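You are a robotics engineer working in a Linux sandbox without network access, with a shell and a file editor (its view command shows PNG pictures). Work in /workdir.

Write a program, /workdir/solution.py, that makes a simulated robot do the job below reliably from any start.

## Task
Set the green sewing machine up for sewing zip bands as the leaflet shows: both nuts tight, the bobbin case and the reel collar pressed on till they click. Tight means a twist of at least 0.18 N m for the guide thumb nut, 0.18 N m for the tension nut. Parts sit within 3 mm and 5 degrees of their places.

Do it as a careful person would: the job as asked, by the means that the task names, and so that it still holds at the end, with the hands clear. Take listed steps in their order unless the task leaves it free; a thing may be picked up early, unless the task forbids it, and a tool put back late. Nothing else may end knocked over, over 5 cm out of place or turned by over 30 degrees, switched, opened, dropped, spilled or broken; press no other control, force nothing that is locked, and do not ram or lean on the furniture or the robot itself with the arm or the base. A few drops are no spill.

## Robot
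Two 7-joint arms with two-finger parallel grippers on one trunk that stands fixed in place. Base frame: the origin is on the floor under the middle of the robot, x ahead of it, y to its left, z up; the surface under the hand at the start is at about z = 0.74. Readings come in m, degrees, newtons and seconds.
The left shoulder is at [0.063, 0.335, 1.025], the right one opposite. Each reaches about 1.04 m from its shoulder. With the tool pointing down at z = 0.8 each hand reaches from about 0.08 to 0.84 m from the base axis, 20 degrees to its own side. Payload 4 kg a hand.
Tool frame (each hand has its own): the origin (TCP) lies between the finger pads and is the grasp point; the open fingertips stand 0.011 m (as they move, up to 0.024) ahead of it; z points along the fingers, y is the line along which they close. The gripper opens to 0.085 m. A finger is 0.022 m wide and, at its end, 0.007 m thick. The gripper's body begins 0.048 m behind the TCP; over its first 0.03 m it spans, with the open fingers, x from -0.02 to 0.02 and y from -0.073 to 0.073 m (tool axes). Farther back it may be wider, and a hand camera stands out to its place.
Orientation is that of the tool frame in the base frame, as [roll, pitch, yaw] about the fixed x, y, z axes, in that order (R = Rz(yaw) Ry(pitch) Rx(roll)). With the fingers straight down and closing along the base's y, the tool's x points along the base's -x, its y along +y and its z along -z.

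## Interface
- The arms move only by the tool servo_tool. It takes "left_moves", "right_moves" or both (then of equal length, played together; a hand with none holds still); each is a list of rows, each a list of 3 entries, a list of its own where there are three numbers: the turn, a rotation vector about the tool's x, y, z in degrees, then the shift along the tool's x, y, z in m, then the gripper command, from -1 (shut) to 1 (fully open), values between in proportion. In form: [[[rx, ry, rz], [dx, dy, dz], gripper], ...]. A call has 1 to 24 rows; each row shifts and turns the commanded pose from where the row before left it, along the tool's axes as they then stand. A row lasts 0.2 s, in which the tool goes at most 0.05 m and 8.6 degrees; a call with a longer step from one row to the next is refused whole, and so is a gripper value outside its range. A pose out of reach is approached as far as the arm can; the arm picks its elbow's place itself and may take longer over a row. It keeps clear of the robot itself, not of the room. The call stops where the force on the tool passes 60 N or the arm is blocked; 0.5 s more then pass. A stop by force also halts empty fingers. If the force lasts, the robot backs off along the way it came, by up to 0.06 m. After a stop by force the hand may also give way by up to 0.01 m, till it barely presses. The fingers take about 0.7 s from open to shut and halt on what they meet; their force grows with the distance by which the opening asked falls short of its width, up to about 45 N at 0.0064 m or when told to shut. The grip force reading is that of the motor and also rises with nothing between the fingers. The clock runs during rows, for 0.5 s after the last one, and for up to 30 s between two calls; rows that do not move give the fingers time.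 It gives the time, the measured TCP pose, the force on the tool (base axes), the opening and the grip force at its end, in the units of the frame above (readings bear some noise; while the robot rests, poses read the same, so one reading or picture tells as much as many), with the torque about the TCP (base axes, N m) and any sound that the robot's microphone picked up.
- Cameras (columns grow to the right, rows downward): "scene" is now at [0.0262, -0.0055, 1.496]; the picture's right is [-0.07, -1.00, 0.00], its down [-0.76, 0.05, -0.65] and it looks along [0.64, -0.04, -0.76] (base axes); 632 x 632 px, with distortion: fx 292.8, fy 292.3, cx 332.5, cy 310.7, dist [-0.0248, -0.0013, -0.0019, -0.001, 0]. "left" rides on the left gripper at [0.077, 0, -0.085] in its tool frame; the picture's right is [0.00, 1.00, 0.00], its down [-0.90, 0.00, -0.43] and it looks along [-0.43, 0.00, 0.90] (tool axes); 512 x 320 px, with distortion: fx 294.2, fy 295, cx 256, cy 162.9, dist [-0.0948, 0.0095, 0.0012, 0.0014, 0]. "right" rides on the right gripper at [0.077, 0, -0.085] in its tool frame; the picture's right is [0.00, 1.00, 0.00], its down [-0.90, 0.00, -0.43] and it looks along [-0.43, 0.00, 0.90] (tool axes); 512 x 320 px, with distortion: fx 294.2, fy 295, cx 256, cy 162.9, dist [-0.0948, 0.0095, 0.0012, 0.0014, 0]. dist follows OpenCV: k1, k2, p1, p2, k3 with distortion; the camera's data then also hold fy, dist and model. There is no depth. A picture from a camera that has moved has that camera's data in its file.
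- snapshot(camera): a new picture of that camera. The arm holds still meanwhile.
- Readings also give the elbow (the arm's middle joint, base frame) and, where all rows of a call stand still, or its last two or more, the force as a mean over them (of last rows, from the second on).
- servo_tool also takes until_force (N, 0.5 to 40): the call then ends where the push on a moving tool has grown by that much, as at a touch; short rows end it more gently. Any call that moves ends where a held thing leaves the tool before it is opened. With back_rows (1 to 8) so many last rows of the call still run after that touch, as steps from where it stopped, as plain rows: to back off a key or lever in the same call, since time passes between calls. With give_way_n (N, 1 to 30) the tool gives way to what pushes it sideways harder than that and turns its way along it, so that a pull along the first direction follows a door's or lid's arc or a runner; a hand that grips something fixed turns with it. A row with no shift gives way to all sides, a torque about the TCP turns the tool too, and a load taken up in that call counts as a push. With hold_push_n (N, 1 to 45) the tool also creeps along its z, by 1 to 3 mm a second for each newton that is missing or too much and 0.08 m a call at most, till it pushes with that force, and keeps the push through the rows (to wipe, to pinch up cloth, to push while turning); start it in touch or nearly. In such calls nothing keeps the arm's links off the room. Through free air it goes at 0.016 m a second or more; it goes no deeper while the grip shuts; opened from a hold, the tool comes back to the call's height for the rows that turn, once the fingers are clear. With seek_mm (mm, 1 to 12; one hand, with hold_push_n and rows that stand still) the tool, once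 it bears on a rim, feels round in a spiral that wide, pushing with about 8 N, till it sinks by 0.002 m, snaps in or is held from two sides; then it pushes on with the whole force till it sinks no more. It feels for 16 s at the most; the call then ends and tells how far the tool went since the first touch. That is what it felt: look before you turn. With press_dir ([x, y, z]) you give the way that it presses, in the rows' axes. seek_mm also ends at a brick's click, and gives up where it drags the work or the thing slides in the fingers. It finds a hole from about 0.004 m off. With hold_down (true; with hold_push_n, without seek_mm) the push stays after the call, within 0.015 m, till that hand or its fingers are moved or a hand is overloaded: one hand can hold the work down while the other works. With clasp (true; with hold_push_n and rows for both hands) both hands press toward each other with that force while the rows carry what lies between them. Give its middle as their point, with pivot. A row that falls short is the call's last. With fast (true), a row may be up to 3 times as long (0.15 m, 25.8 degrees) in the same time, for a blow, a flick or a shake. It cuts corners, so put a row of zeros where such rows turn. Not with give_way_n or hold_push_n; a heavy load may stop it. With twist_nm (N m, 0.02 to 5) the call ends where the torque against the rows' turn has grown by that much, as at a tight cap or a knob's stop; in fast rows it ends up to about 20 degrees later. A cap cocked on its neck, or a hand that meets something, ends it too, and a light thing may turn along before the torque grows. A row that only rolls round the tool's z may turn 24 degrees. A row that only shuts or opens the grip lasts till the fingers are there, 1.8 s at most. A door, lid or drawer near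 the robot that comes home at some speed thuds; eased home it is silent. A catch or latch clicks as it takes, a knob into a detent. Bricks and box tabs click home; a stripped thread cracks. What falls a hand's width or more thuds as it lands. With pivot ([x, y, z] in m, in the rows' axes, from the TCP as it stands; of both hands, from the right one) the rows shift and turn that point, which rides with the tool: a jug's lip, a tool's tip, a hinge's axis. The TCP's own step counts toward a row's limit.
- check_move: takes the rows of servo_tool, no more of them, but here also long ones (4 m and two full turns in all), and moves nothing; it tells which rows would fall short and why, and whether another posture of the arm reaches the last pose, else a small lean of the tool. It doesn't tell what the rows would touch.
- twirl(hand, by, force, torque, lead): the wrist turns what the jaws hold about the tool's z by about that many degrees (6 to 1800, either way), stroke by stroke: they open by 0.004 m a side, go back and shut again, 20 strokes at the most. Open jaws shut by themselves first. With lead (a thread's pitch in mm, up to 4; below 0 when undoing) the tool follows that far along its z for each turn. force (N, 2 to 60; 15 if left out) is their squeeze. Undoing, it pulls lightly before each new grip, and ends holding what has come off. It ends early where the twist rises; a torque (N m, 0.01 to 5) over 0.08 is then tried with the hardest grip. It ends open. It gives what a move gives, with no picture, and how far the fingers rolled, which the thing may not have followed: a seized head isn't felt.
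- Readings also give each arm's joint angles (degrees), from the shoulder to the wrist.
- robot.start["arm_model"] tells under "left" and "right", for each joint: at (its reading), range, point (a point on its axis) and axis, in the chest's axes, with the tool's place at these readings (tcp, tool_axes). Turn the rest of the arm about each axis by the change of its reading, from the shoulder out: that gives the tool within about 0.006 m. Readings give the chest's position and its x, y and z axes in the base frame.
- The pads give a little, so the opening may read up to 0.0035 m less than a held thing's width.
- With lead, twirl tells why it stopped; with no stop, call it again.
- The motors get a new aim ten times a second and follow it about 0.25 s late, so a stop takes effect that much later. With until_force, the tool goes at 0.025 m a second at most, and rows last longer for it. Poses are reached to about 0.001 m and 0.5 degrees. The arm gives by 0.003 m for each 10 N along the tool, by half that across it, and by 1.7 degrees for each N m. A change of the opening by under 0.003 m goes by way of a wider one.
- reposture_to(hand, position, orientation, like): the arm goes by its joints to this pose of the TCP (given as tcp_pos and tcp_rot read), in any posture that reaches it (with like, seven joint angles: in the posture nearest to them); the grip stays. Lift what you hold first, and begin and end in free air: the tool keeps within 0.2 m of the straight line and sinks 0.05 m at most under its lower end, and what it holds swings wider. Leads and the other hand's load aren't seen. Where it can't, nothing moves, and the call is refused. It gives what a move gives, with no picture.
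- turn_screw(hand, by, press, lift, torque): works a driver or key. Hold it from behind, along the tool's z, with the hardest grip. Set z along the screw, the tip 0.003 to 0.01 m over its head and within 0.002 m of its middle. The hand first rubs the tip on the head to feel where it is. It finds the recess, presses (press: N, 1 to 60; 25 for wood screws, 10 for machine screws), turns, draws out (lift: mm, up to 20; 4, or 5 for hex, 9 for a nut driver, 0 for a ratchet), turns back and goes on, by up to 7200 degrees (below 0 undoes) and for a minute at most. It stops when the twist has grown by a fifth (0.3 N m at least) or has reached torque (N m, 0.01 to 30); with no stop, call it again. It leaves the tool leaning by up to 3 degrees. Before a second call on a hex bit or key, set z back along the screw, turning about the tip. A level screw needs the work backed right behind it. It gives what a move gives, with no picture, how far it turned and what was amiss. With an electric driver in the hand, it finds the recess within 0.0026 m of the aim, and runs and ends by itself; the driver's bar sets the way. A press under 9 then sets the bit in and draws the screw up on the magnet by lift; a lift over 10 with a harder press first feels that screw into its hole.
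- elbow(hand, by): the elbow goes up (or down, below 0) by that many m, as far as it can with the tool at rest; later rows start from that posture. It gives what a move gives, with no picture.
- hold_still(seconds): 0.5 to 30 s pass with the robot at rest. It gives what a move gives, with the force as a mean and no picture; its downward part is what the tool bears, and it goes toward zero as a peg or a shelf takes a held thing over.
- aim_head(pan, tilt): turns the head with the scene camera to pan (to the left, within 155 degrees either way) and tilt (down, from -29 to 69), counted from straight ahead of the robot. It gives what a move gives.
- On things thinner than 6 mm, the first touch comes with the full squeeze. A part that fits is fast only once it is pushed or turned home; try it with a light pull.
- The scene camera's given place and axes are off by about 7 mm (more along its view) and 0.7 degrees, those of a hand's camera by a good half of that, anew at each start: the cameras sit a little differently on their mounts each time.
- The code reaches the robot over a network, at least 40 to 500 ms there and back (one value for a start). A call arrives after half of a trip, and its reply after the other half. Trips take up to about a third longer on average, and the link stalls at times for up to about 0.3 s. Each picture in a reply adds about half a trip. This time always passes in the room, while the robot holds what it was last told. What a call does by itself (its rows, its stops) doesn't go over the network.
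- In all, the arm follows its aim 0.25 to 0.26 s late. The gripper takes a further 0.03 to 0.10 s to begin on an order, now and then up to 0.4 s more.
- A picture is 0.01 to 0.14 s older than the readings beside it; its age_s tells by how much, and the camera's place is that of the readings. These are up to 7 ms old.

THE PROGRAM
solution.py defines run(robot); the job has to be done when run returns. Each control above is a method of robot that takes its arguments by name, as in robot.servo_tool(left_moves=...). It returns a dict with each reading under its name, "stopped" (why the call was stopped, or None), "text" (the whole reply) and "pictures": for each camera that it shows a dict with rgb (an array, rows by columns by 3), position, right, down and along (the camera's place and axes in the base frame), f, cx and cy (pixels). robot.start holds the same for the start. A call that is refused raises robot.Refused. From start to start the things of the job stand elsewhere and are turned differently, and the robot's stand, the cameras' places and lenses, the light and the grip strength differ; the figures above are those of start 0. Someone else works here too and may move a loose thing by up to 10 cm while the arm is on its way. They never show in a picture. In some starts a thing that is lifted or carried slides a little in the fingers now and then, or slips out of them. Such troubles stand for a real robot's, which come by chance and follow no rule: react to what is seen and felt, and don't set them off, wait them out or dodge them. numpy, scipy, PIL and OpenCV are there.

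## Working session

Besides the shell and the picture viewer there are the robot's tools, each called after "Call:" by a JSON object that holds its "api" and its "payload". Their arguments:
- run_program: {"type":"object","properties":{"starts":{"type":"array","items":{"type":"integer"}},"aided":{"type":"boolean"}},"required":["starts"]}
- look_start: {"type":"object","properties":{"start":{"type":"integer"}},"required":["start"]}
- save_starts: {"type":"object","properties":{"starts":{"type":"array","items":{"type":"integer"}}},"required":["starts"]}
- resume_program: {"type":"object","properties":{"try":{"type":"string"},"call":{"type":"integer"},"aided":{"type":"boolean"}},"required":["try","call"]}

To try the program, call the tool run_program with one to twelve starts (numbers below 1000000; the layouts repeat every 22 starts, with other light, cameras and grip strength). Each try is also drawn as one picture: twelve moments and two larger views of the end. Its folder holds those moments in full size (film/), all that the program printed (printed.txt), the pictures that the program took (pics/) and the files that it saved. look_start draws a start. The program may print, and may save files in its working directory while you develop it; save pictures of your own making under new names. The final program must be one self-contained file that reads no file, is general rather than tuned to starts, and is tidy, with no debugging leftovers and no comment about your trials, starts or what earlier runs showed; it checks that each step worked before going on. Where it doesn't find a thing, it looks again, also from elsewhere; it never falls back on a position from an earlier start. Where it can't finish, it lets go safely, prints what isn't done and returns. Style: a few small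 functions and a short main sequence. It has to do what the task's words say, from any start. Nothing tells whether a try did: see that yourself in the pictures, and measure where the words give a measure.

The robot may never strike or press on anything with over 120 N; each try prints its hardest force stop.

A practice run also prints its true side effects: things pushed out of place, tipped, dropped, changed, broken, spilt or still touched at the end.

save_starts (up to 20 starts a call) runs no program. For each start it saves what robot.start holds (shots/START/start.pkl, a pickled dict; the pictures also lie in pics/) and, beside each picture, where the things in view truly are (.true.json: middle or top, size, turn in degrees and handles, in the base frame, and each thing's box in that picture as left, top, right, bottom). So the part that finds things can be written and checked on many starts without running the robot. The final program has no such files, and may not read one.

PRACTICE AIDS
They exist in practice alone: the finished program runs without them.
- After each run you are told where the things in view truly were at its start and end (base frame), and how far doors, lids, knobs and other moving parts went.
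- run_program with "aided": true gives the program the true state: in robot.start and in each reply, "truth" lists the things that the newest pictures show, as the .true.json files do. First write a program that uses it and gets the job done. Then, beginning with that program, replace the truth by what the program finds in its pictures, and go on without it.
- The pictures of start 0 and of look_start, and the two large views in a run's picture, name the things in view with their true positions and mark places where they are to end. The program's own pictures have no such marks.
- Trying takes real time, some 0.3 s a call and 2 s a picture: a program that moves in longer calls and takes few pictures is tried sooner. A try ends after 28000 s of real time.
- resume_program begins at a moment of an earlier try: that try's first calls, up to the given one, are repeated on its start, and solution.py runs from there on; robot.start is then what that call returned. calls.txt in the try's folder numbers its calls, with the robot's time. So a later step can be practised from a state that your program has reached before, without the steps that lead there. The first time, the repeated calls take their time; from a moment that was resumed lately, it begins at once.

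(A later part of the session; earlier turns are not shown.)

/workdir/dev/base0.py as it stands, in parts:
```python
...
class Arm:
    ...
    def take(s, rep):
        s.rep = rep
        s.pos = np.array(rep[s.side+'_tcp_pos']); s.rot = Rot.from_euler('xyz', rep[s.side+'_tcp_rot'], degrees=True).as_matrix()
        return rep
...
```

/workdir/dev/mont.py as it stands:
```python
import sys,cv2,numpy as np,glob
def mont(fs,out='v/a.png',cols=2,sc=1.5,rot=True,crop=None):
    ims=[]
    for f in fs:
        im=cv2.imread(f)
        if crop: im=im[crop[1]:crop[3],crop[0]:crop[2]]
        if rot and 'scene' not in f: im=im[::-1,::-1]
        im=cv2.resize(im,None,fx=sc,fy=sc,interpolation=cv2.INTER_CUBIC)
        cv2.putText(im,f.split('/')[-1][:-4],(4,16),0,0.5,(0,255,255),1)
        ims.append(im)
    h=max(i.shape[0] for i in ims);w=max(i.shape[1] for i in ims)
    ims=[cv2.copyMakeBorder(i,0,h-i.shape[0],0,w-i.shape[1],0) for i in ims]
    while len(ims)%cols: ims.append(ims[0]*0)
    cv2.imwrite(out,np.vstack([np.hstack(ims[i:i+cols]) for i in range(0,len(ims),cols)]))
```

Call:
{"api": "run_program", "payload": {"starts": [0]}}

```text
start 0: the program ran to its end; ended at 39 s after 43 calls; force stops 0; side effects: none; picture: runs/005_start0/film.png
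truly, at the start (base frame, m): large bobbin middle [0.466, 0.312, 0.761], turned -93.0 degrees; bay cover plate middle [0.629, 0.423, 0.747], turned -84.0 degrees; zip guide middle [0.826, -0.108, 0.747], turned -148.0 degrees; tension disc middle [0.512, -0.429, 0.759], turned -104.0 degrees; tension disc middle [0.496, -0.495, 0.759], turned -104.0 degrees; tension spring middle [0.524, 0.368, 0.749], turned 91.0 degrees; cone dish middle [0.647, -0.468, 0.761], turned -104.0 degrees; small thread cone middle [0.791, -0.473, 0.791], turned 84.0 degrees; zip reel middle [0.73, 0.063, 0.755], turned -177.0 degrees; bobbin case middle [0.472, 0.14, 0.746], turned -14.0 degrees; guide thumb nut middle [0.527, -0.29, 0.758], turned 103.0 degrees; tension nut middle [0.453, 0.086, 0.748], turned 75.0 degrees; reel collar middle [0.546, 0.22, 0.754], turned -20.0 degrees
truly, at the end (base frame, m): large bobbin middle [0.466, 0.312, 0.761], turned -93.0 degrees; bay cover plate middle [0.629, 0.423, 0.747], turned -84.0 degrees; zip guide middle [0.826, -0.108, 0.747], turned -148.0 degrees; tension disc middle [0.512, -0.429, 0.759], turned -104.0 degrees; tension disc middle [0.496, -0.495, 0.759], turned -104.0 degrees; tension spring middle [0.524, 0.368, 0.749], turned 91.0 degrees; cone dish middle [0.647, -0.468, 0.761], turned -104.0 degrees; small thread cone middle [0.791, -0.473, 0.791], turned 84.0 degrees; zip reel middle [0.73, 0.063, 0.755], turned -177.0 degrees; bobbin case middle [0.472, 0.14, 0.746], turned -14.0 degrees; guide thumb nut middle [0.527, -0.29, 0.758], turned 103.0 degrees; tension nut middle [0.453, 0.086, 0.748], turned 75.0 degrees; reel collar middle [0.546, 0.22, 0.754], turned -20.0 degrees; parts block middle [0.534, 0.275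, 0.748], turned -93.0 degrees; parts block middle [0.572, -0.48, 0.748], turned -104.0 degrees; scrap tray middle [0.567, 0.57, 0.752], turned -90.0 degrees
 [ 0.4843 -0.07    0.8724] err [ 0.7 -0.4 -1.3] [-0.62  0.2  -0.1 ] None 7.2 [] [47.4, 41.7, 0.3, 79.5, 9.2, 52.9, 127.6]
left go [0.4611 0.1    0.8364] err [-3.6 -1.4  1.3] [ 0.6 -0.4  0.3] None 8.7 [] [25.9, 34.6, -5.9, 101.3, 4.4, 43.7, 146.4]
left go [0.4951 0.2    0.8364] err [1.7 0.1 2.1] [-0.1  0.1 -0.1] None 10.1 [] [12.6, 34.5, -5.6, 101.3, 4.6, 44.6, 159.4]
left go [0.476  0.33   0.8261] err [-1.5 -2.8 -0.4] [ 0.3  0.1 -0. ] None 11.4 [] [-13.7, 29.3, -18.5, 119.9, 22.7, 23.7, 158.1]
left go [0.6294 0.42   0.8274] err [-0.1  4.9 -2.2] [-0.2 -0.1 -0. ] None 13.2 [] [-25.2, 52.5, -31.7, 74.1, 28.7, 61.2, 169.9]
left go [0.5738 0.2453 0.9857] err [  6.3  20.4 -17. ] [-0.4   0.03 -7.4 ] None 15.8 [] [-22.4, 76.5, -115.0, 75.1, 82.6, 117.2, 175.2]
left go [0.57   0.0792 0.8855] err [  7.5 175.9  78.4] [ -0.39   0.12 -35.6 ] None 16.7 [] [-21.3, 77.4, -115.6, 76.0, 83.3, 117.5, 175.3]
left go [0.57   0.1484 1.0416] err [  6.1 104.1 -75.9] [ -6.25  18.98 -34.71] None 17.7 [] [-21.2, 77.3, -115.9, 76.0, 82.9, 117.4, 175.5]
left go [0.7311 0.0611 0.8749] err [-150.2  183.1   86.1] [ 0.05 -9.98 -5.12] None 18.6 [] [-19.9, 77.3, -114.8, 75.1, 83.5, 116.9, 175.5]
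left go [0.5 0.3 1.1] err [6.3 1.  0.8] [-0.1 -0.1 -0. ] None 20.8 [] [-36.1, 45.8, -94.7, 72.6, 48.0, 105.3, 135.7]
right go [ 0.4646 -0.15    1.0759] err [ 0.  -0.2  1. ] [0.4 0.6 0.1] None 22.6 [] [-14.4, 32.4, -68.3, 76.7, 29.7, 90.7, 129.6]
right go [ 0.5387 -0.08    1.0366] err [ 1.9  2.7 -1.9] [ 0.03 -0.4   0.09] None 24.0 [] [-1.9, 32.6, -60.0, 84.8, 47.1, 69.4, 115.1]
right go [ 0.5053 -0.29    0.9331] err [-0.1 -1.  -0.6] [-0.17 -0.1  -0.39] None 26.7 [] [-38.0, 35.1, -66.1, 105.4, 43.7, 56.3, 135.2]
right go [ 0.4968 -0.46    0.828 ] err [-0.1  1.8 -0.1] [-0.18  0.2   0.1 ] None 28.6 [] [-55.7, 46.6, -58.3, 110.9, 57.2, 44.5, 147.0]
right go [ 0.6464 -0.468   0.8374] err [ 0.2 -1.   2.5] [ 0.  -0.2  0.3] None 31.0 [] [-36.0, 61.6, -54.9, 66.1, 48.4, 74.2, 164.7]
right go [ 0.7434 -0.473   0.895 ] err [-0.7  0.8 -3.2] [ 0.25  0.2  -0.19] None 32.4 [] [-33.8, 61.3, -57.4, 57.6, 52.0, 67.4, 167.0]
right go [ 0.6 -0.3  1.1] err [3.5 3.8 3.8] [-0.1 -0.3  0.1] None 35.3 [] [-18.3, 43.2, -61.4, 48.7, 38.2, 103.3, 155.5]
right go [ 0.58   -0.3484  1.0416] err [ 8.3 24.8 31.2] [ 8.47  8.38 48.47] None 38.2 [] [-30.9, 68.4, -121.7, 64.9, 76.7, 117.4, 175.3]
right go [ 0.7585 -0.1755  1.0259] err [-162.4 -140.4   44. ] [-3.54 -8.85  4.29] None 39.2 [] [-29.4, 68.3, -120.5, 63.5, 77.4, 117.1, 175.7]
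```

```bash
cd /workdir; ls runs/005_start0; python3 -c "
from dev.mont import *
fs=sorted(glob.glob('runs/005_start0/pics/*.png'))[3:]
print(len(fs))
mont(fs[:6],'v/a.png',sc=1.9);mont(fs[6:9]+fs[12:15],'v/b.png',sc=1.9);mont(fs[15:]+fs[9:10],'v/c.png',sc=1.9)"
```

```text
calls.txt
film
film.png
pics
printed.txt
shot00.pkl
shot01.pkl
shot02.pkl
shot03.pkl
shot04.pkl
shot05.pkl
shot06.pkl
shot07.pkl
shot08.pkl
shot09.pkl
shot10.pkl
shot11.pkl
shot12.pkl
shot13.pkl
shot14.pkl
shot15.pkl
shot16.pkl
shot17.pkl
shot18.pkl
shot19.pkl
solution.py
20
```

View /workdir/v/a.png

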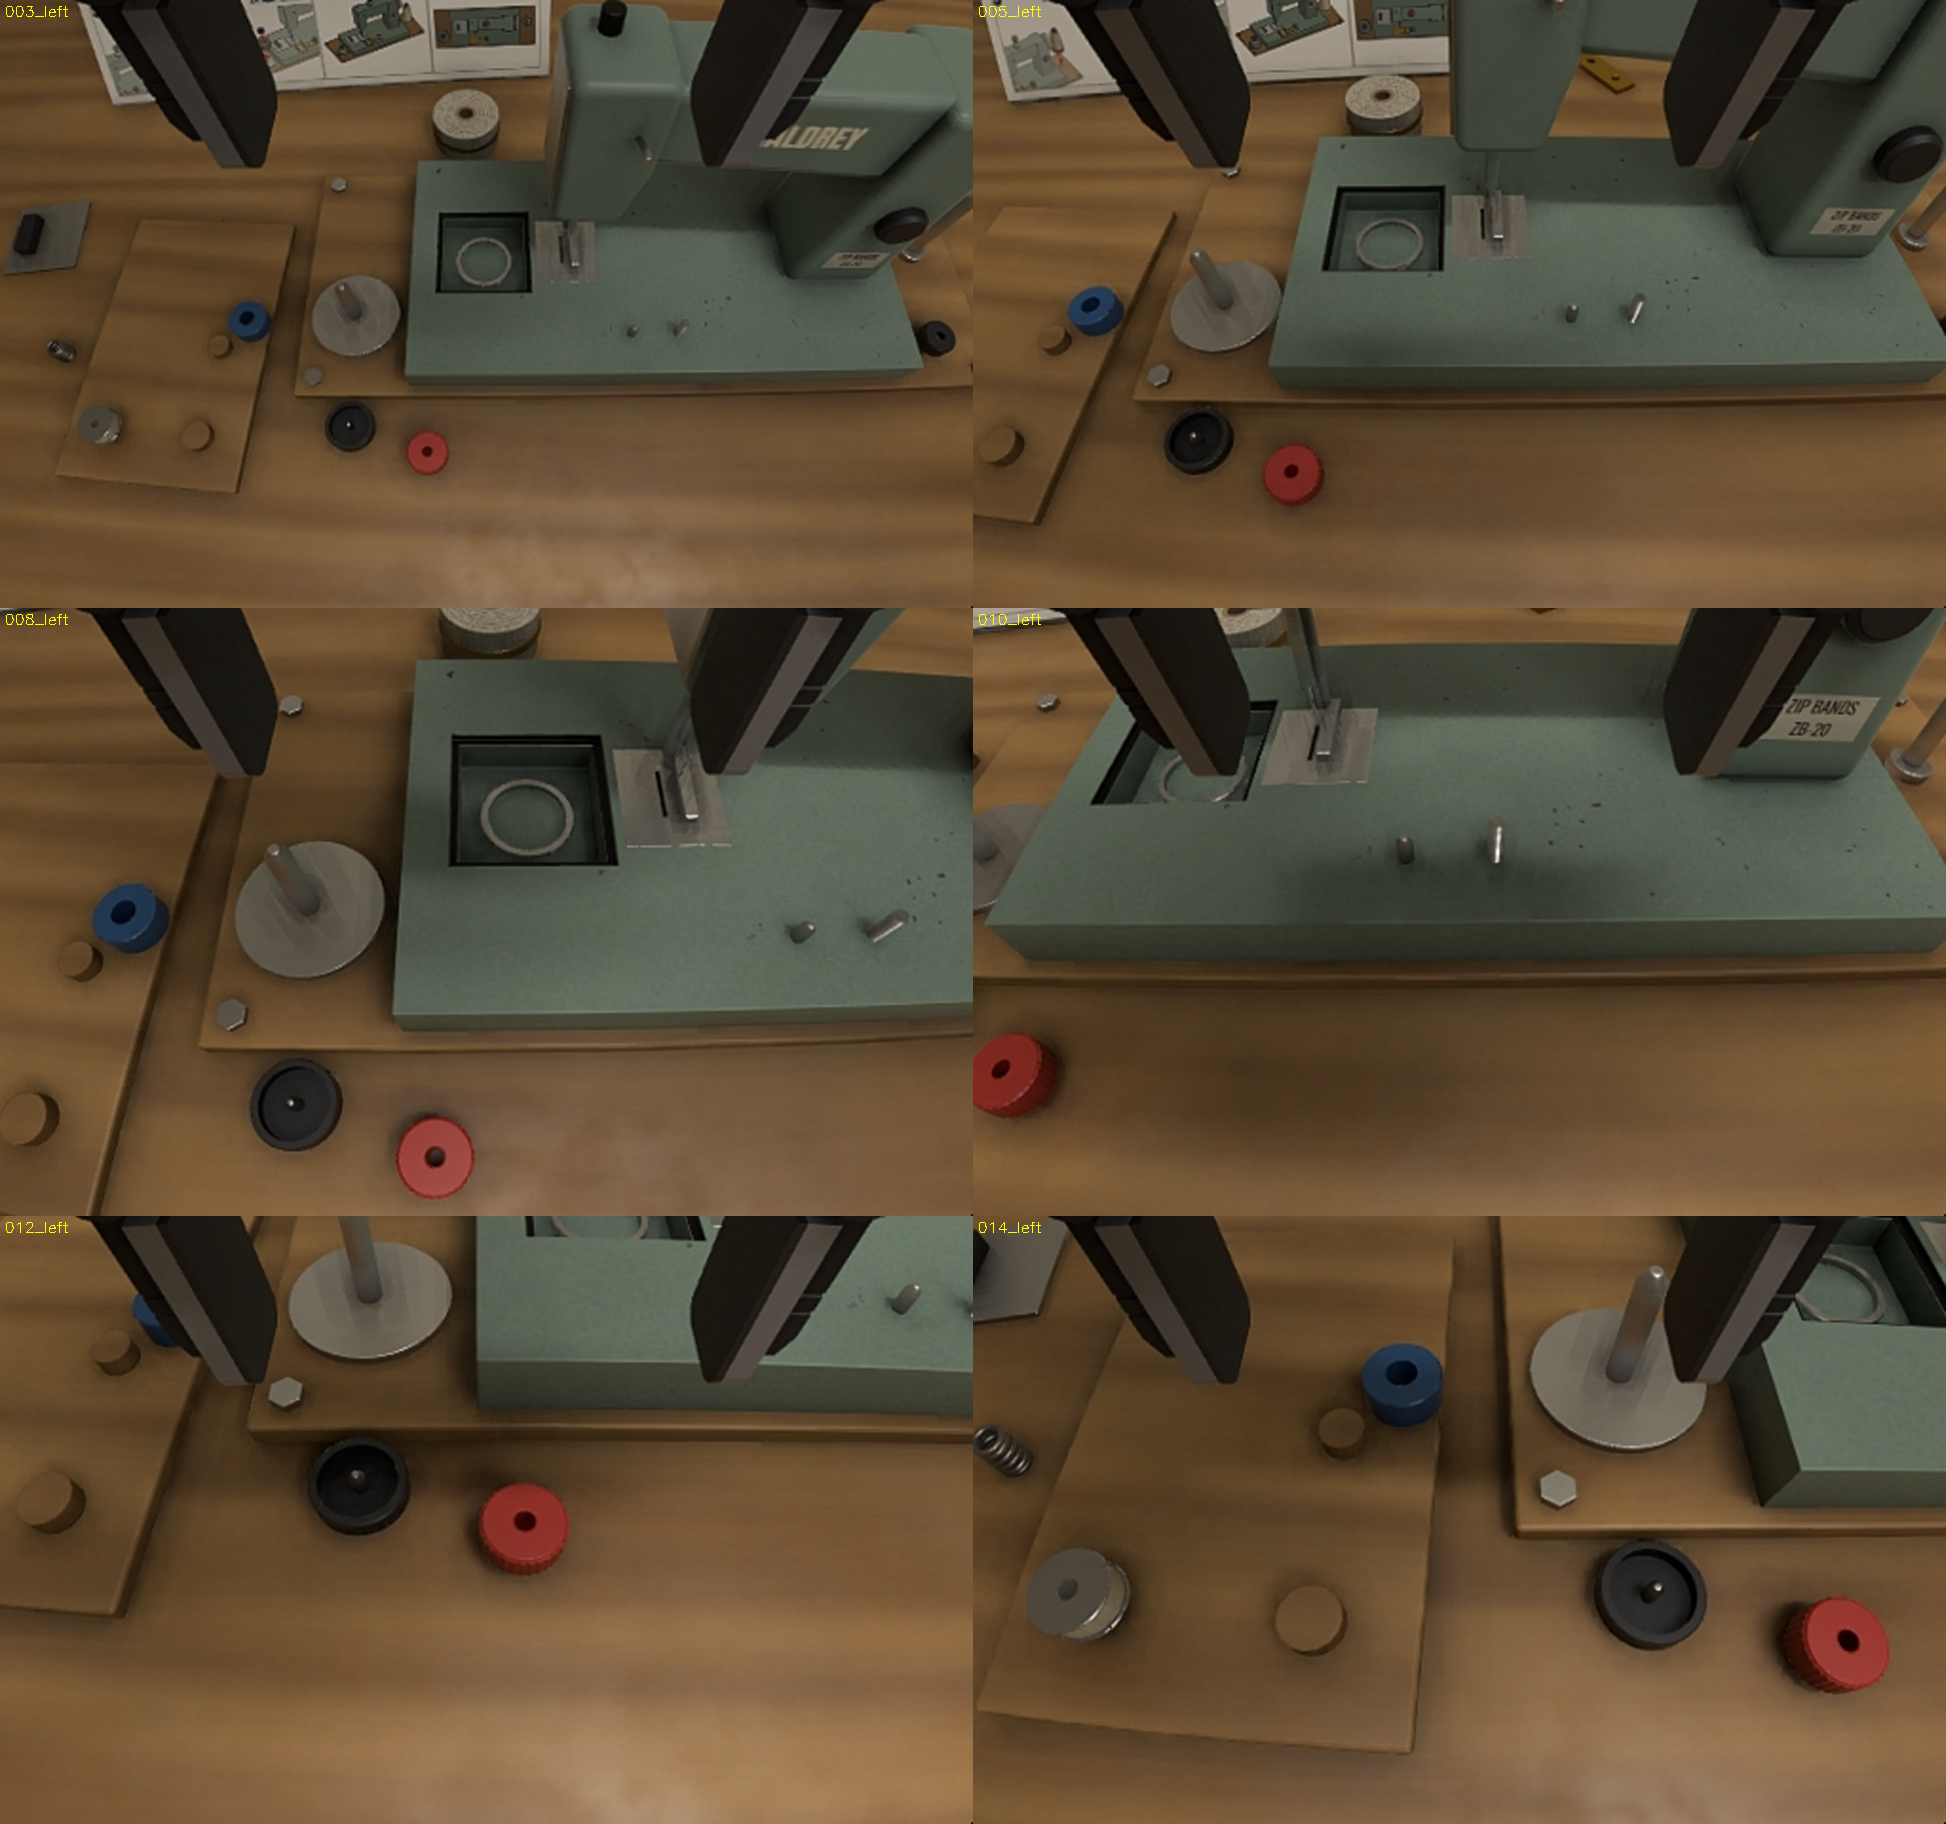

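View /workdir/v/b.png

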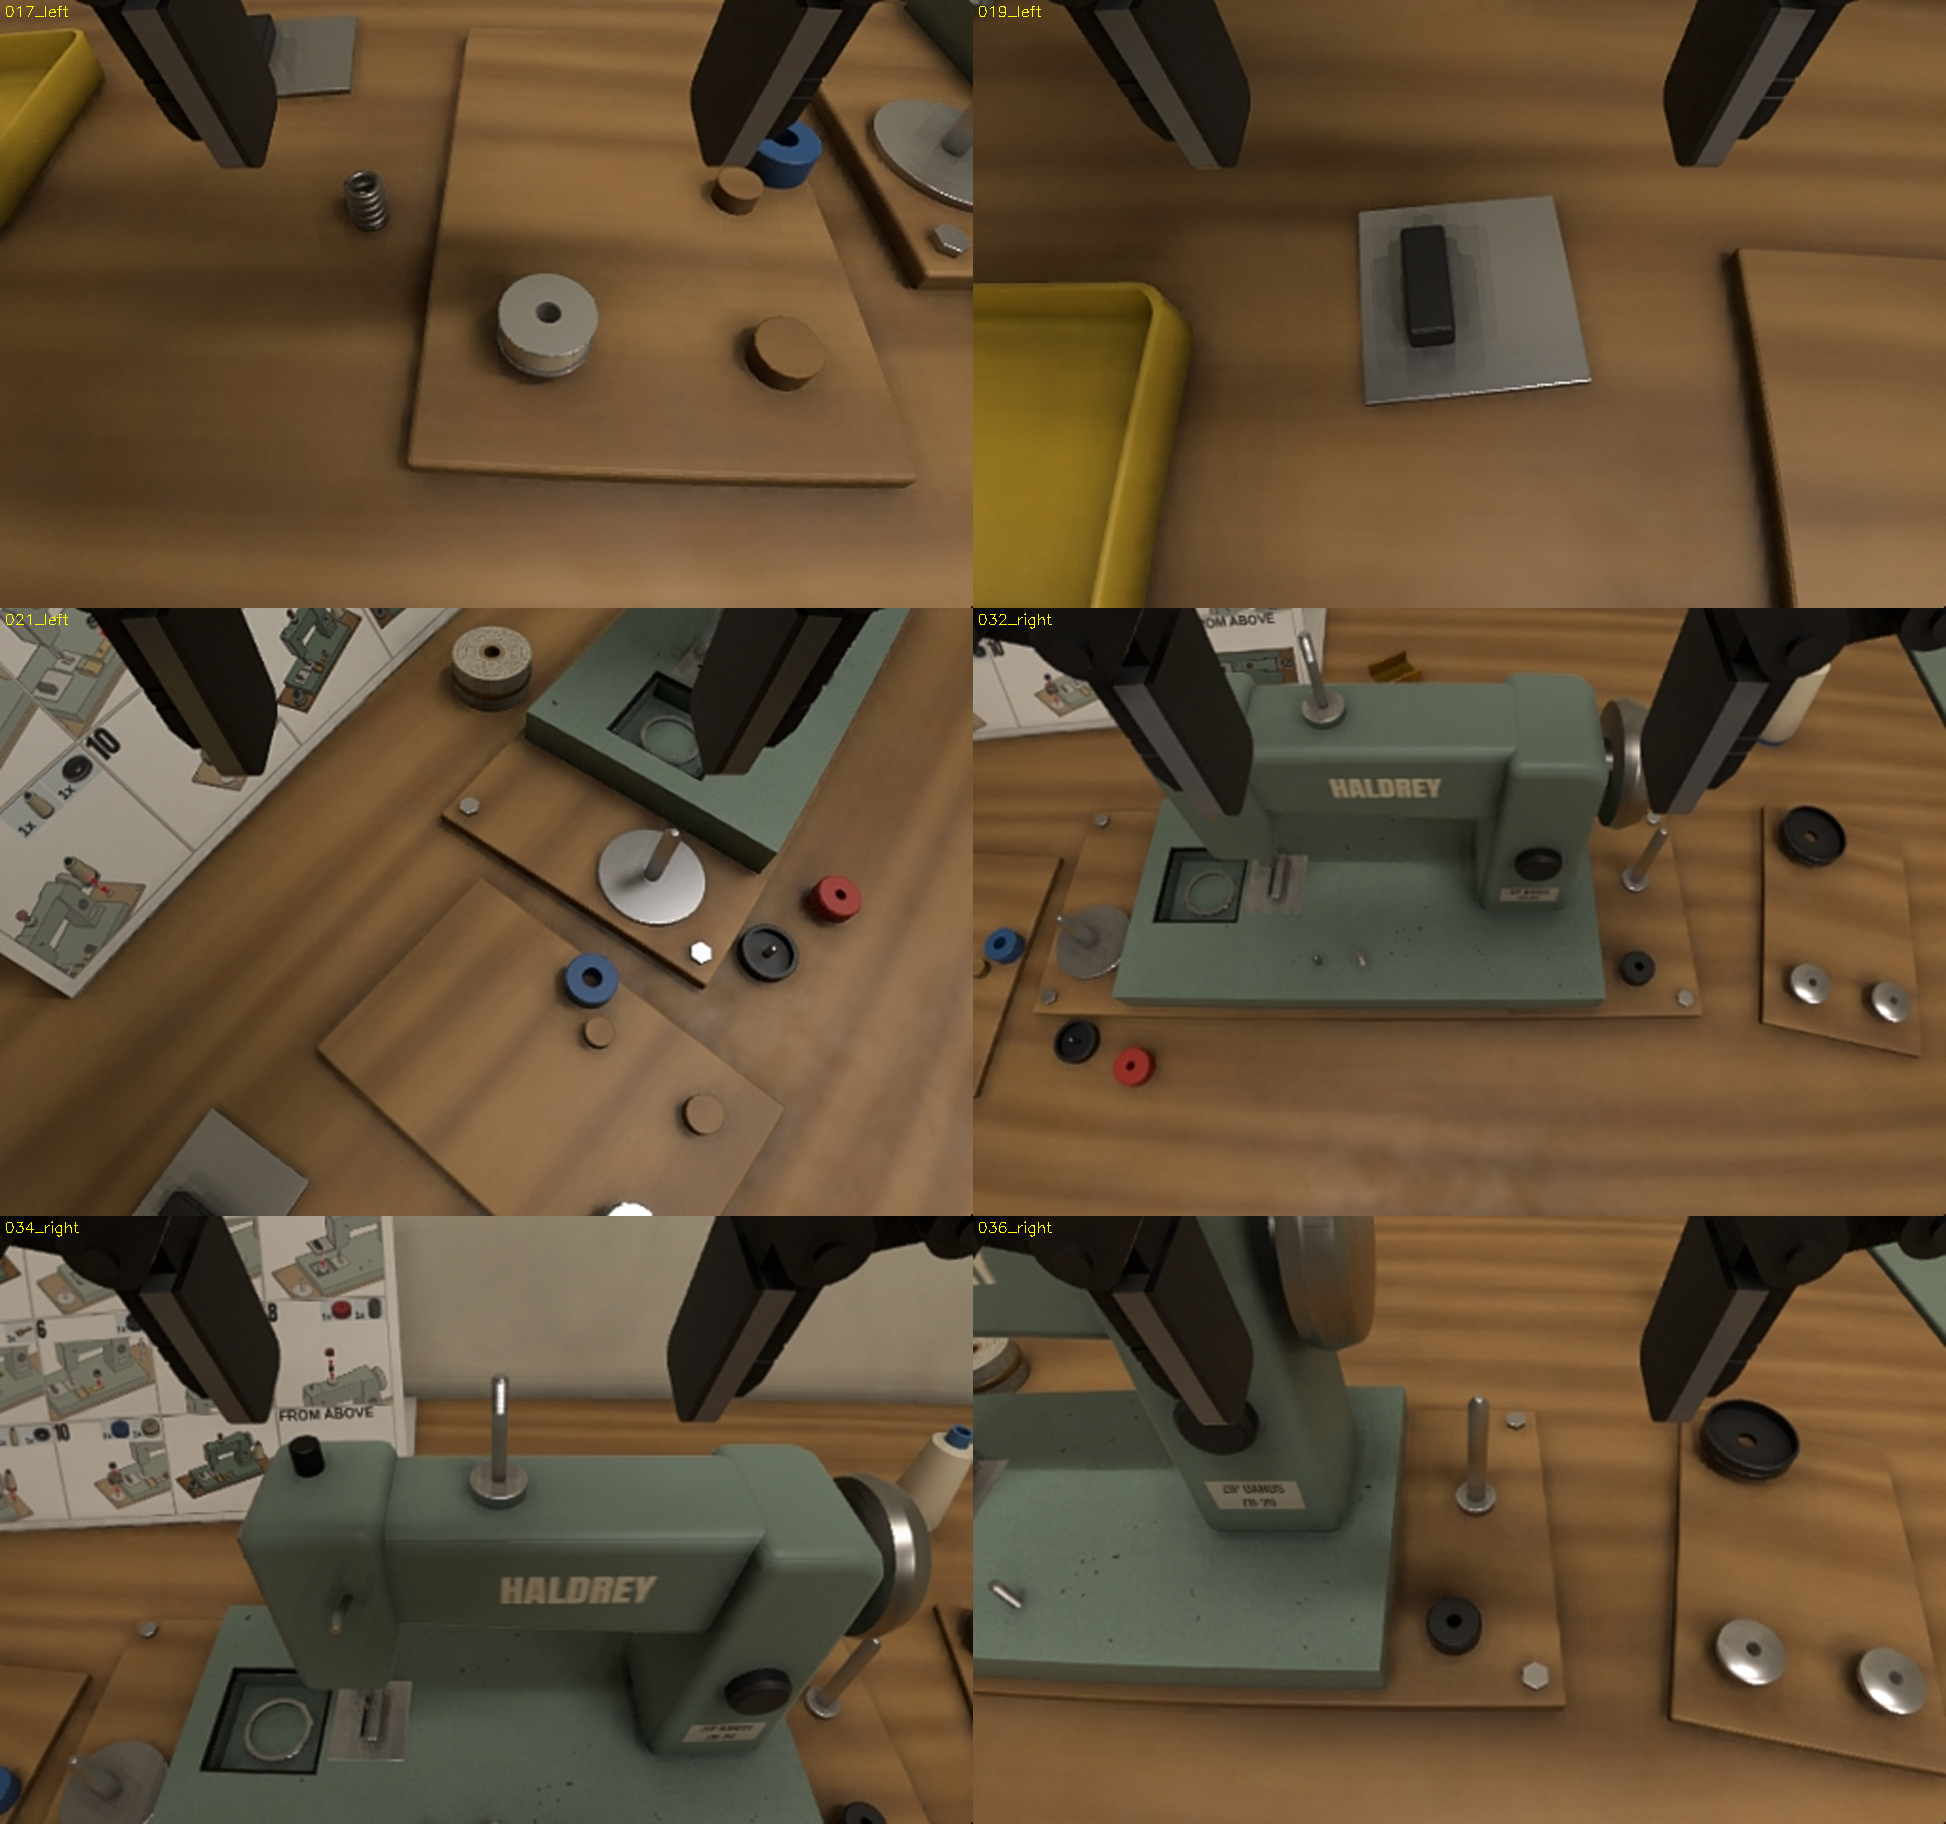

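View /workdir/v/c.png

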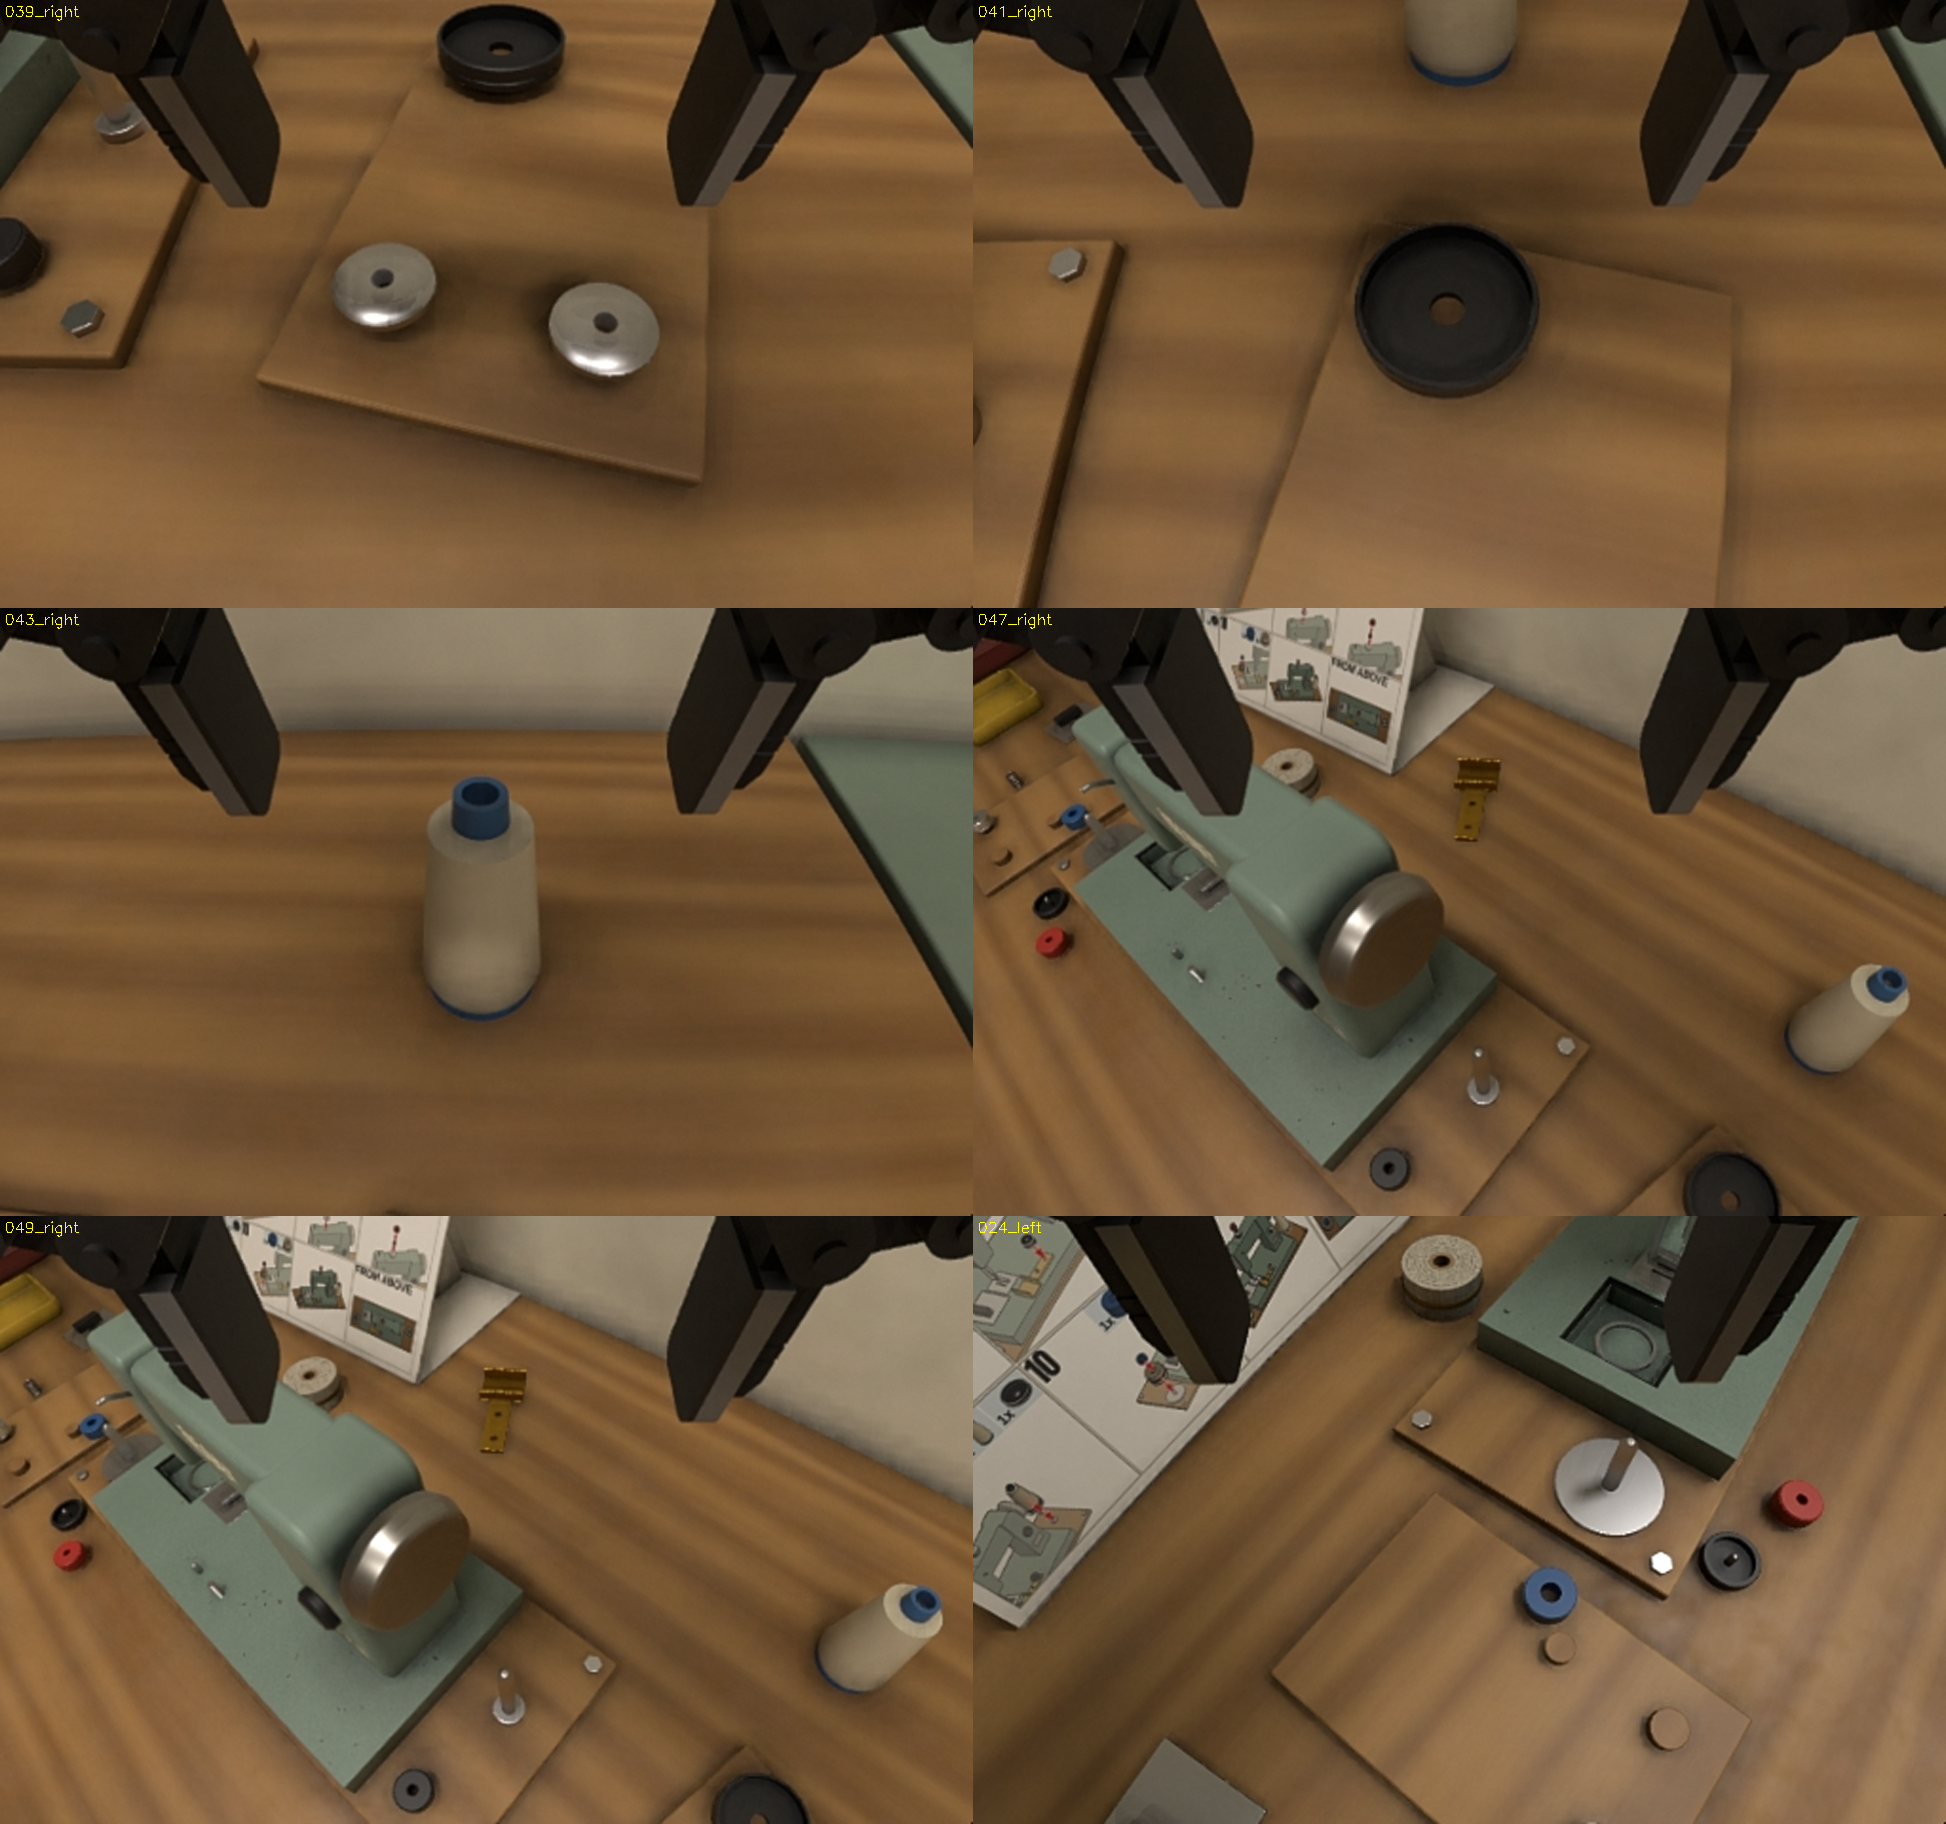

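```bash
cd /workdir
python3 - <<'E'
import pickle,glob,numpy as np
from scipy.spatial.transform import Rotation as Rot
np.set_printoptions(suppress=True,precision=2,linewidth=150)
def show(p,pos,rot,c):
    Rc=np.stack([p['right'],p['down'],p['along']],1)
    print(c,rot.T@(p['position']-pos)*1000, Rot.from_matrix(rot.T@Rc).as_euler('zxy',degrees=True),p['age_s'],p['f'],p['cx'],p['cy'])
for f in sorted(glob.glob('runs/005_start0/shot*.pkl')):
    P,pos,rot=pickle.load(open(f,'rb'))
    for c,p in P.items(): show(p,pos,rot,c)
for s in range(8):
    d=pickle.load(open(f'shots/{s}/start.pkl','rb'))
    for c in('left','right'):
        show(d['pictures'][c],np.array(d[c+'_tcp_pos']),Rot.from_euler('xyz',d[c+'_tcp_rot'],degrees=True).as_matrix(),c)
    print({k:v for k,v in d['pictures']['scene'].items() if k in('f','cx','cy','dist','position')})
E
```

```text
left [ 77.09  -0.65 -84.03] [ 90.     0.08 -25.47] 0.051 294.2 256.0 162.9
left [ 76.96  -0.93 -83.95] [ 90.09   0.11 -25.44] 0.028 294.2 256.0 162.9
left [ 76.8   -0.34 -84.4 ] [ 90.    -0.   -25.44] 0.049 294.2 256.0 162.9
left [ 77.63  -1.35 -84.67] [ 90.09   0.35 -25.41] 0.025 294.2 256.0 162.9
left [ 76.71  -0.99 -84.33] [ 90.02  -0.07 -25.42] 0.035 294.2 256.0 162.9
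left [ 76.65  -0.52 -84.37] [ 90.04   0.   -25.45] 0.046 294.2 256.0 162.9
left [ 76.5   -0.14 -84.  ] [ 89.96  -0.08 -25.5 ] 0.043 294.2 256.0 162.9
left [ 76.95  -0.81 -83.74] [ 90.05  -0.08 -25.37] 0.042 294.2 256.0 162.9
left [ 75.99  -0.35 -84.3 ] [ 90.01   0.15 -25.48] 0.054 294.2 256.0 162.9
left [ 76.42  -0.17 -84.3 ] [ 90.02   0.15 -25.5 ] 0.023 294.2 256.0 162.9
left [ 75.88  -0.28 -84.53] [ 90.09   0.07 -25.5 ] 0.036 294.2 256.0 162.9
left [ 76.29  -0.31 -84.4 ] [ 90.03   0.14 -25.5 ] 0.048 294.2 256.0 162.9
right [ 77.29   0.58 -84.5 ] [ 90.01  -0.03 -25.54] 0.034 294.2 256.0 162.9
right [ 77.34   0.72 -84.67] [ 90.05   0.1  -25.48] 0.031 294.2 256.0 162.9
right [ 77.32   0.78 -84.26] [ 90.08   0.07 -25.47] 0.039 294.2 256.0 162.9
right [ 77.     1.34 -84.74] [ 90.01   0.15 -25.47] 0.051 294.2 256.0 162.9
right [ 77.31   0.69 -84.37] [ 90.03   0.05 -25.48] 0.037 294.2 256.0 162.9
right [ 77.21   0.69 -84.74] [ 90.05   0.13 -25.53] 0.047 294.2 256.0 162.9
right [ 76.49   0.81 -84.54] [ 90.03   0.06 -25.37] 0.028 294.2 256.0 162.9
right [ 77.03   0.95 -84.66] [ 90.08   0.04 -25.42] 0.037 294.2 256.0 162.9
left [ 76.5  -1.  -84.3] [ 90.     0.07 -25.44] 0.044 294.2 256.0 162.9
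right [ 77.35   0.65 -84.13] [ 90.01   0.11 -25.42] 0.048 294.2 256.0 162.9
{'position': array([ 0.03, -0.01,  1.5 ]), 'f': 292.8, 'cx': 332.5, 'cy': 310.7, 'dist': array([-0.02, -0.  , -0.  , -0.  ,  0.  ])}
left [ 77.4   -0.81 -83.9 ] [ 90.1    0.04 -25.46] 0.047 294.2 256.0 162.9
right [ 77.5   0.7 -84.6] [ 90.06   0.04 -25.45] 0.031 294.2 256.0 162.9
{'position': array([ 0.03, -0.  ,  1.5 ]), 'f': 311.3, 'cx': 332.5, 'cy': 310.7, 'dist': array([-0.02, -0.  , -0.  , -0.  ,  0.  ])}
left [ 75.9  -0.1 -84.4] [ 89.92  -0.04 -25.47] 0.094 294.2 256.0 162.9
right [ 78.   -0.2 -84.3] [ 89.92  -0.02 -25.47] 0.108 294.2 256.0 162.9
{'position': array([0.02, 0.  , 1.49]), 'f': 336.4, 'cx': 332.5, 'cy': 310.7, 'dist': array([-0.02, -0.  , -0.  , -0.  ,  0.  ])}
left [ 76.4   0.9 -84.2] [ 89.98  -0.05 -25.45] 0.11 294.2 256.0 162.9
right [ 76.7  -0.9 -84.3] [ 89.98  -0.08 -25.44] 0.136 294.2 256.0 162.9
{'position': array([ 0.02, -0.  ,  1.49]), 'f': 313.2, 'cx': 332.5, 'cy': 310.7, 'dist': array([-0.02, -0.  , -0.  , -0.  ,  0.  ])}
left [ 76.8   0.5 -84.5] [ 89.95  -0.04 -25.49] 0.022 294.2 256.0 162.9
right [ 76.7  -0.9 -84.5] [ 89.94  -0.04 -25.52] 0.026 294.2 256.0 162.9
{'position': array([ 0.03, -0.  ,  1.49]), 'f': 332.8, 'cx': 332.5, 'cy': 310.7, 'dist': array([-0.02, -0.  , -0.  , -0.  ,  0.  ])}
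left [ 77.3   0.8 -84.5] [ 89.95   0.05 -25.48] 0.028 294.2 256.0 162.9
right [ 76.2  -0.6 -84.3] [ 89.94   0.03 -25.48] 0.051 294.2 256.0 162.9
{'position': array([0.03, 0.  , 1.5 ]), 'f': 331.7, 'cx': 332.5, 'cy': 310.7, 'dist': array([-0.02, -0.  , -0.  , -0.  ,  0.  ])}
left [ 77.3   1.  -84.3] [ 89.88   0.05 -25.43] 0.039 294.2 256.0 162.9
right [ 76.15  -0.95 -84.43] [ 89.91   0.07 -25.4 ] 0.022 294.2 256.0 162.9
{'position': array([ 0.01, -0.01,  1.48]), 'f': 327.6, 'cx': 332.5, 'cy': 310.7, 'dist': array([-0.02, -0.  , -0.  , -0.  ,  0.  ])}
left [ 77.    1.  -84.3] [ 89.97  -0.03 -25.48] 0.05 294.2 256.0 162.9
right [ 76.3  -1.1 -84.4] [ 90.    -0.03 -25.49] 0.03 294.2 256.0 162.9
{'position': array([ 0.02, -0.01,  1.49]), 'f': 307.0, 'cx': 332.5, 'cy': 310.7, 'dist': array([-0.02, -0.  , -0.  , -0.  ,  0.  ])}
```

```bash
cd /workdir; cat > dev/kin0.py <<'E'
import numpy as np
from scipy.spatial.transform import Rotation as Rot
class Kin:
    def __init__(s,start,side):
        m=start['arm_model'][side]; c=np.array(start['chest position']); A=np.array(start['chest axes']).T
        s.q0=np.radians(m['at']); s.lim=np.radians(m['range'])
        s.pt=np.array(m['point'])@A.T+c; s.ax=np.array(m['axis'])@A.T; s.ax/=np.linalg.norm(s.ax,axis=1)[:,None]
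        s.tcp=A@m['tcp']+c; s.R0=A@np.array(m['tool_axes']).T
    def fk(s,q):
        R=np.eye(3);t=np.zeros(3);P=[];W=[]
        for i in range(7):
            P.append(R@s.pt[i]+t);W.append(R@s.ax[i])
            Ri=Rot.from_rotvec(s.ax[i]*(q[i]-s.q0[i])).as_matrix()
            t=t+R@(s.pt[i]-Ri@s.pt[i]);R=R@Ri
        return R@s.tcp+t,R@s.R0,np.array(P),np.array(W)
    def ik(s,p,R,q):
        q=np.array(q,float)
        for _ in range(100):
            a,B,P,W=s.fk(q)
            e=np.r_[p-a,0.3*Rot.from_matrix(R@B.T).as_rotvec()]
            if np.linalg.norm(e)<1e-4: return q
            J=np.vstack([np.cross(W,a-P).T,0.3*W.T])
            d=J.T@np.linalg.solve(J@J.T+1e-4*np.eye(6),e)
            q=q+d*min(1,0.3/np.abs(d).max())
        return None
E
python3 - <<'E'
import pickle,numpy as np
from dev.kin0 import *
np.set_printoptions(suppress=True,precision=4,linewidth=150)
d=pickle.load(open('shots/0/start.pkl','rb'))
for side in('left','right'):
    k=Kin(d,side)
    p,R,P,W=k.fk(np.zeros(7)); print(side,p,R,P,W,sep='\n')
    for s in range(1,6):
        e=pickle.load(open(f'shots/{s}/start.pkl','rb'))
        p,R,P,W=k.fk(np.radians(e['arm_model'][side]['at'])); print((p-e[side+'_tcp_pos'])*1000,e[side+'_joint angles'])
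E
```

```text
left
[0.0599 0.3287 2.0695]
[[-1.      0.0004  0.    ]
 [-0.0004 -1.     -0.    ]
 [ 0.     -0.      1.    ]]
[[0.0598 0.3299 0.8965]
 [0.0598 0.3353 1.0249]
 [0.0598 0.3417 1.2353]
 [0.0597 0.3353 1.4457]
 [0.0597 0.329  1.6541]
 [0.0597 0.3288 1.76  ]
 [0.0598 0.3286 1.9275]]
[[ 0.      0.     -1.    ]
 [-0.0003  1.      0.    ]
 [-0.0001  0.      1.    ]
 [-0.0002  1.     -0.    ]
 [-0.0001  0.0001  1.    ]
 [-0.0004  1.     -0.0001]
 [ 0.     -0.      1.    ]]
[-0.0713 -0.082   0.1619] [14.7, 1.8, -16.2, 82.1, 0.4, 96.2, 149.1]
[-0.0018 -0.0369  0.2843] [34.9, 8.5, -1.8, 74.9, 0.3, 96.5, 143.3]
[ 0.1638 -0.1072  0.0786] [8.1, 11.7, -17.8, 83.0, 3.6, 85.8, 154.1]
[-0.0009 -0.3632  0.247 ] [0.8, 10.9, -24.7, 84.6, 4.6, 85.5, 154.5]
[-0.2102  0.0806  0.228 ] [30.5, -2.6, 3.8, 80.8, 0.2, 101.7, 153.3]
right
[ 0.0599 -0.3288  2.0695]
[[-1.      0.0003 -0.0001]
 [-0.0003 -1.     -0.    ]
 [-0.0001 -0.      1.    ]]
[[ 0.06   -0.3301  0.8965]
 [ 0.06   -0.3354  1.0249]
 [ 0.06   -0.3418  1.2353]
 [ 0.06   -0.3354  1.4456]
 [ 0.0599 -0.329   1.6541]
 [ 0.06   -0.3288  1.76  ]
 [ 0.0599 -0.3287  1.9274]]
[[ 0.      0.      1.    ]
 [-0.0004  1.      0.    ]
 [-0.0001 -0.0001 -1.    ]
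 [-0.0004  1.     -0.    ]
 [ 0.     -0.     -1.    ]
 [-0.0003  1.     -0.    ]
 [ 0.0001  0.     -1.    ]]
[-0.0798  0.1455  0.049 ] [32.6, 7.7, -3.5, 73.6, 0.5, 98.7, 144.0]
[-0.0401 -0.2271  0.011 ] [-2.8, 13.7, -34.3, 72.8, 7.7, 95.8, 150.1]
[ 0.0424 -0.1572 -0.0529] [22.9, -0.6, -5.2, 80.4, -0.1, 100.2, 151.9]
[-0.158  -0.1298  0.1022] [-2.3, 14.0, -34.2, 74.2, 7.8, 94.1, 149.5]
[0.1486 0.2398 0.019 ] [38.2, 12.3, -1.8, 71.9, 0.4, 95.8, 140.1]
```

```bash
cd /workdir; cat dev/base0.py > solution.py; cat >> solution.py <<'E'
def run(robot):
    np.set_printoptions(suppress=True,precision=2,linewidth=150)
    L,Rr=Arm(robot,'left'),Arm(robot,'right')
    def pr(tag,r):
        L.take(r); print(tag,r['clock'],L.pos*1000,r['left_tcp_rot'],r['left_force'],r['left_joint angles'])
    def snap():
        r=robot.snapshot(camera='left'); p=r['pictures']['left']; print('   cam',p['position']*1000,L.rot.T@(p['position']-L.pos)*1000,list(r))
    z=[[0,0,0],[0,0,0],1]
    pr('start',robot.start)
    for k in range(2):
        pr('mv',robot.servo_tool(left_moves=[[[0,0,0],[-0.03,0.02,0.03],1]]*3))
        snap()
        pr('hold',robot.hold_still(seconds=0.5)); snap()
        pr('hold',robot.hold_still(seconds=1.0)); snap()
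        pr('zero',robot.servo_tool(left_moves=[z]*2)); snap()
    pr('mv',robot.servo_tool(left_moves=[[[0,0,0],[0.03,-0.02,-0.03],1]]*3))
    pr('mv',robot.servo_tool(left_moves=[[[0,0,0],[-0.03,0.02,0.03],1]]*3))
    pr('mv',robot.servo_tool(left_moves=[[[0,0,0],[0.03,-0.02,-0.03],1]]*3+[z]))
    pr('mv',robot.servo_tool(left_moves=[[[0,0,0],[-0.03,0.02,0.03],1]]*3+[z]*2))
    for k in range(5):
        pr('small',robot.servo_tool(left_moves=[[[0,0,0],[0.0005,0,0],1]]+[z]));snap()
    for g in (0.5,0,-0.5,-0.8,-1,1):
        r=robot.servo_tool(left_moves=[[[0,0,0],[0,0,0],g]]); print(g,r['left_opening'],r['left_gripper_force'],r['clock']);snap()
    print(robot.check_move(left_moves=[[[0,0,0],[-0.5,0,0],1]]))
    print(robot.check_move(left_moves=[[[0,0,0],[-0.1,0,0],1]]))
    r=robot.reposture_to(hand='left',position=[0.45,0.25,1.05],orientation=[180,0,90],like=[12,30,0,90,0,60,-100]); pr('rep',r); print(r['text'])
    pr('zero',robot.servo_tool(left_moves=[z]*2)); snap()
    robot.snapshot(camera='scene')
E
```

```text
(no output)
```

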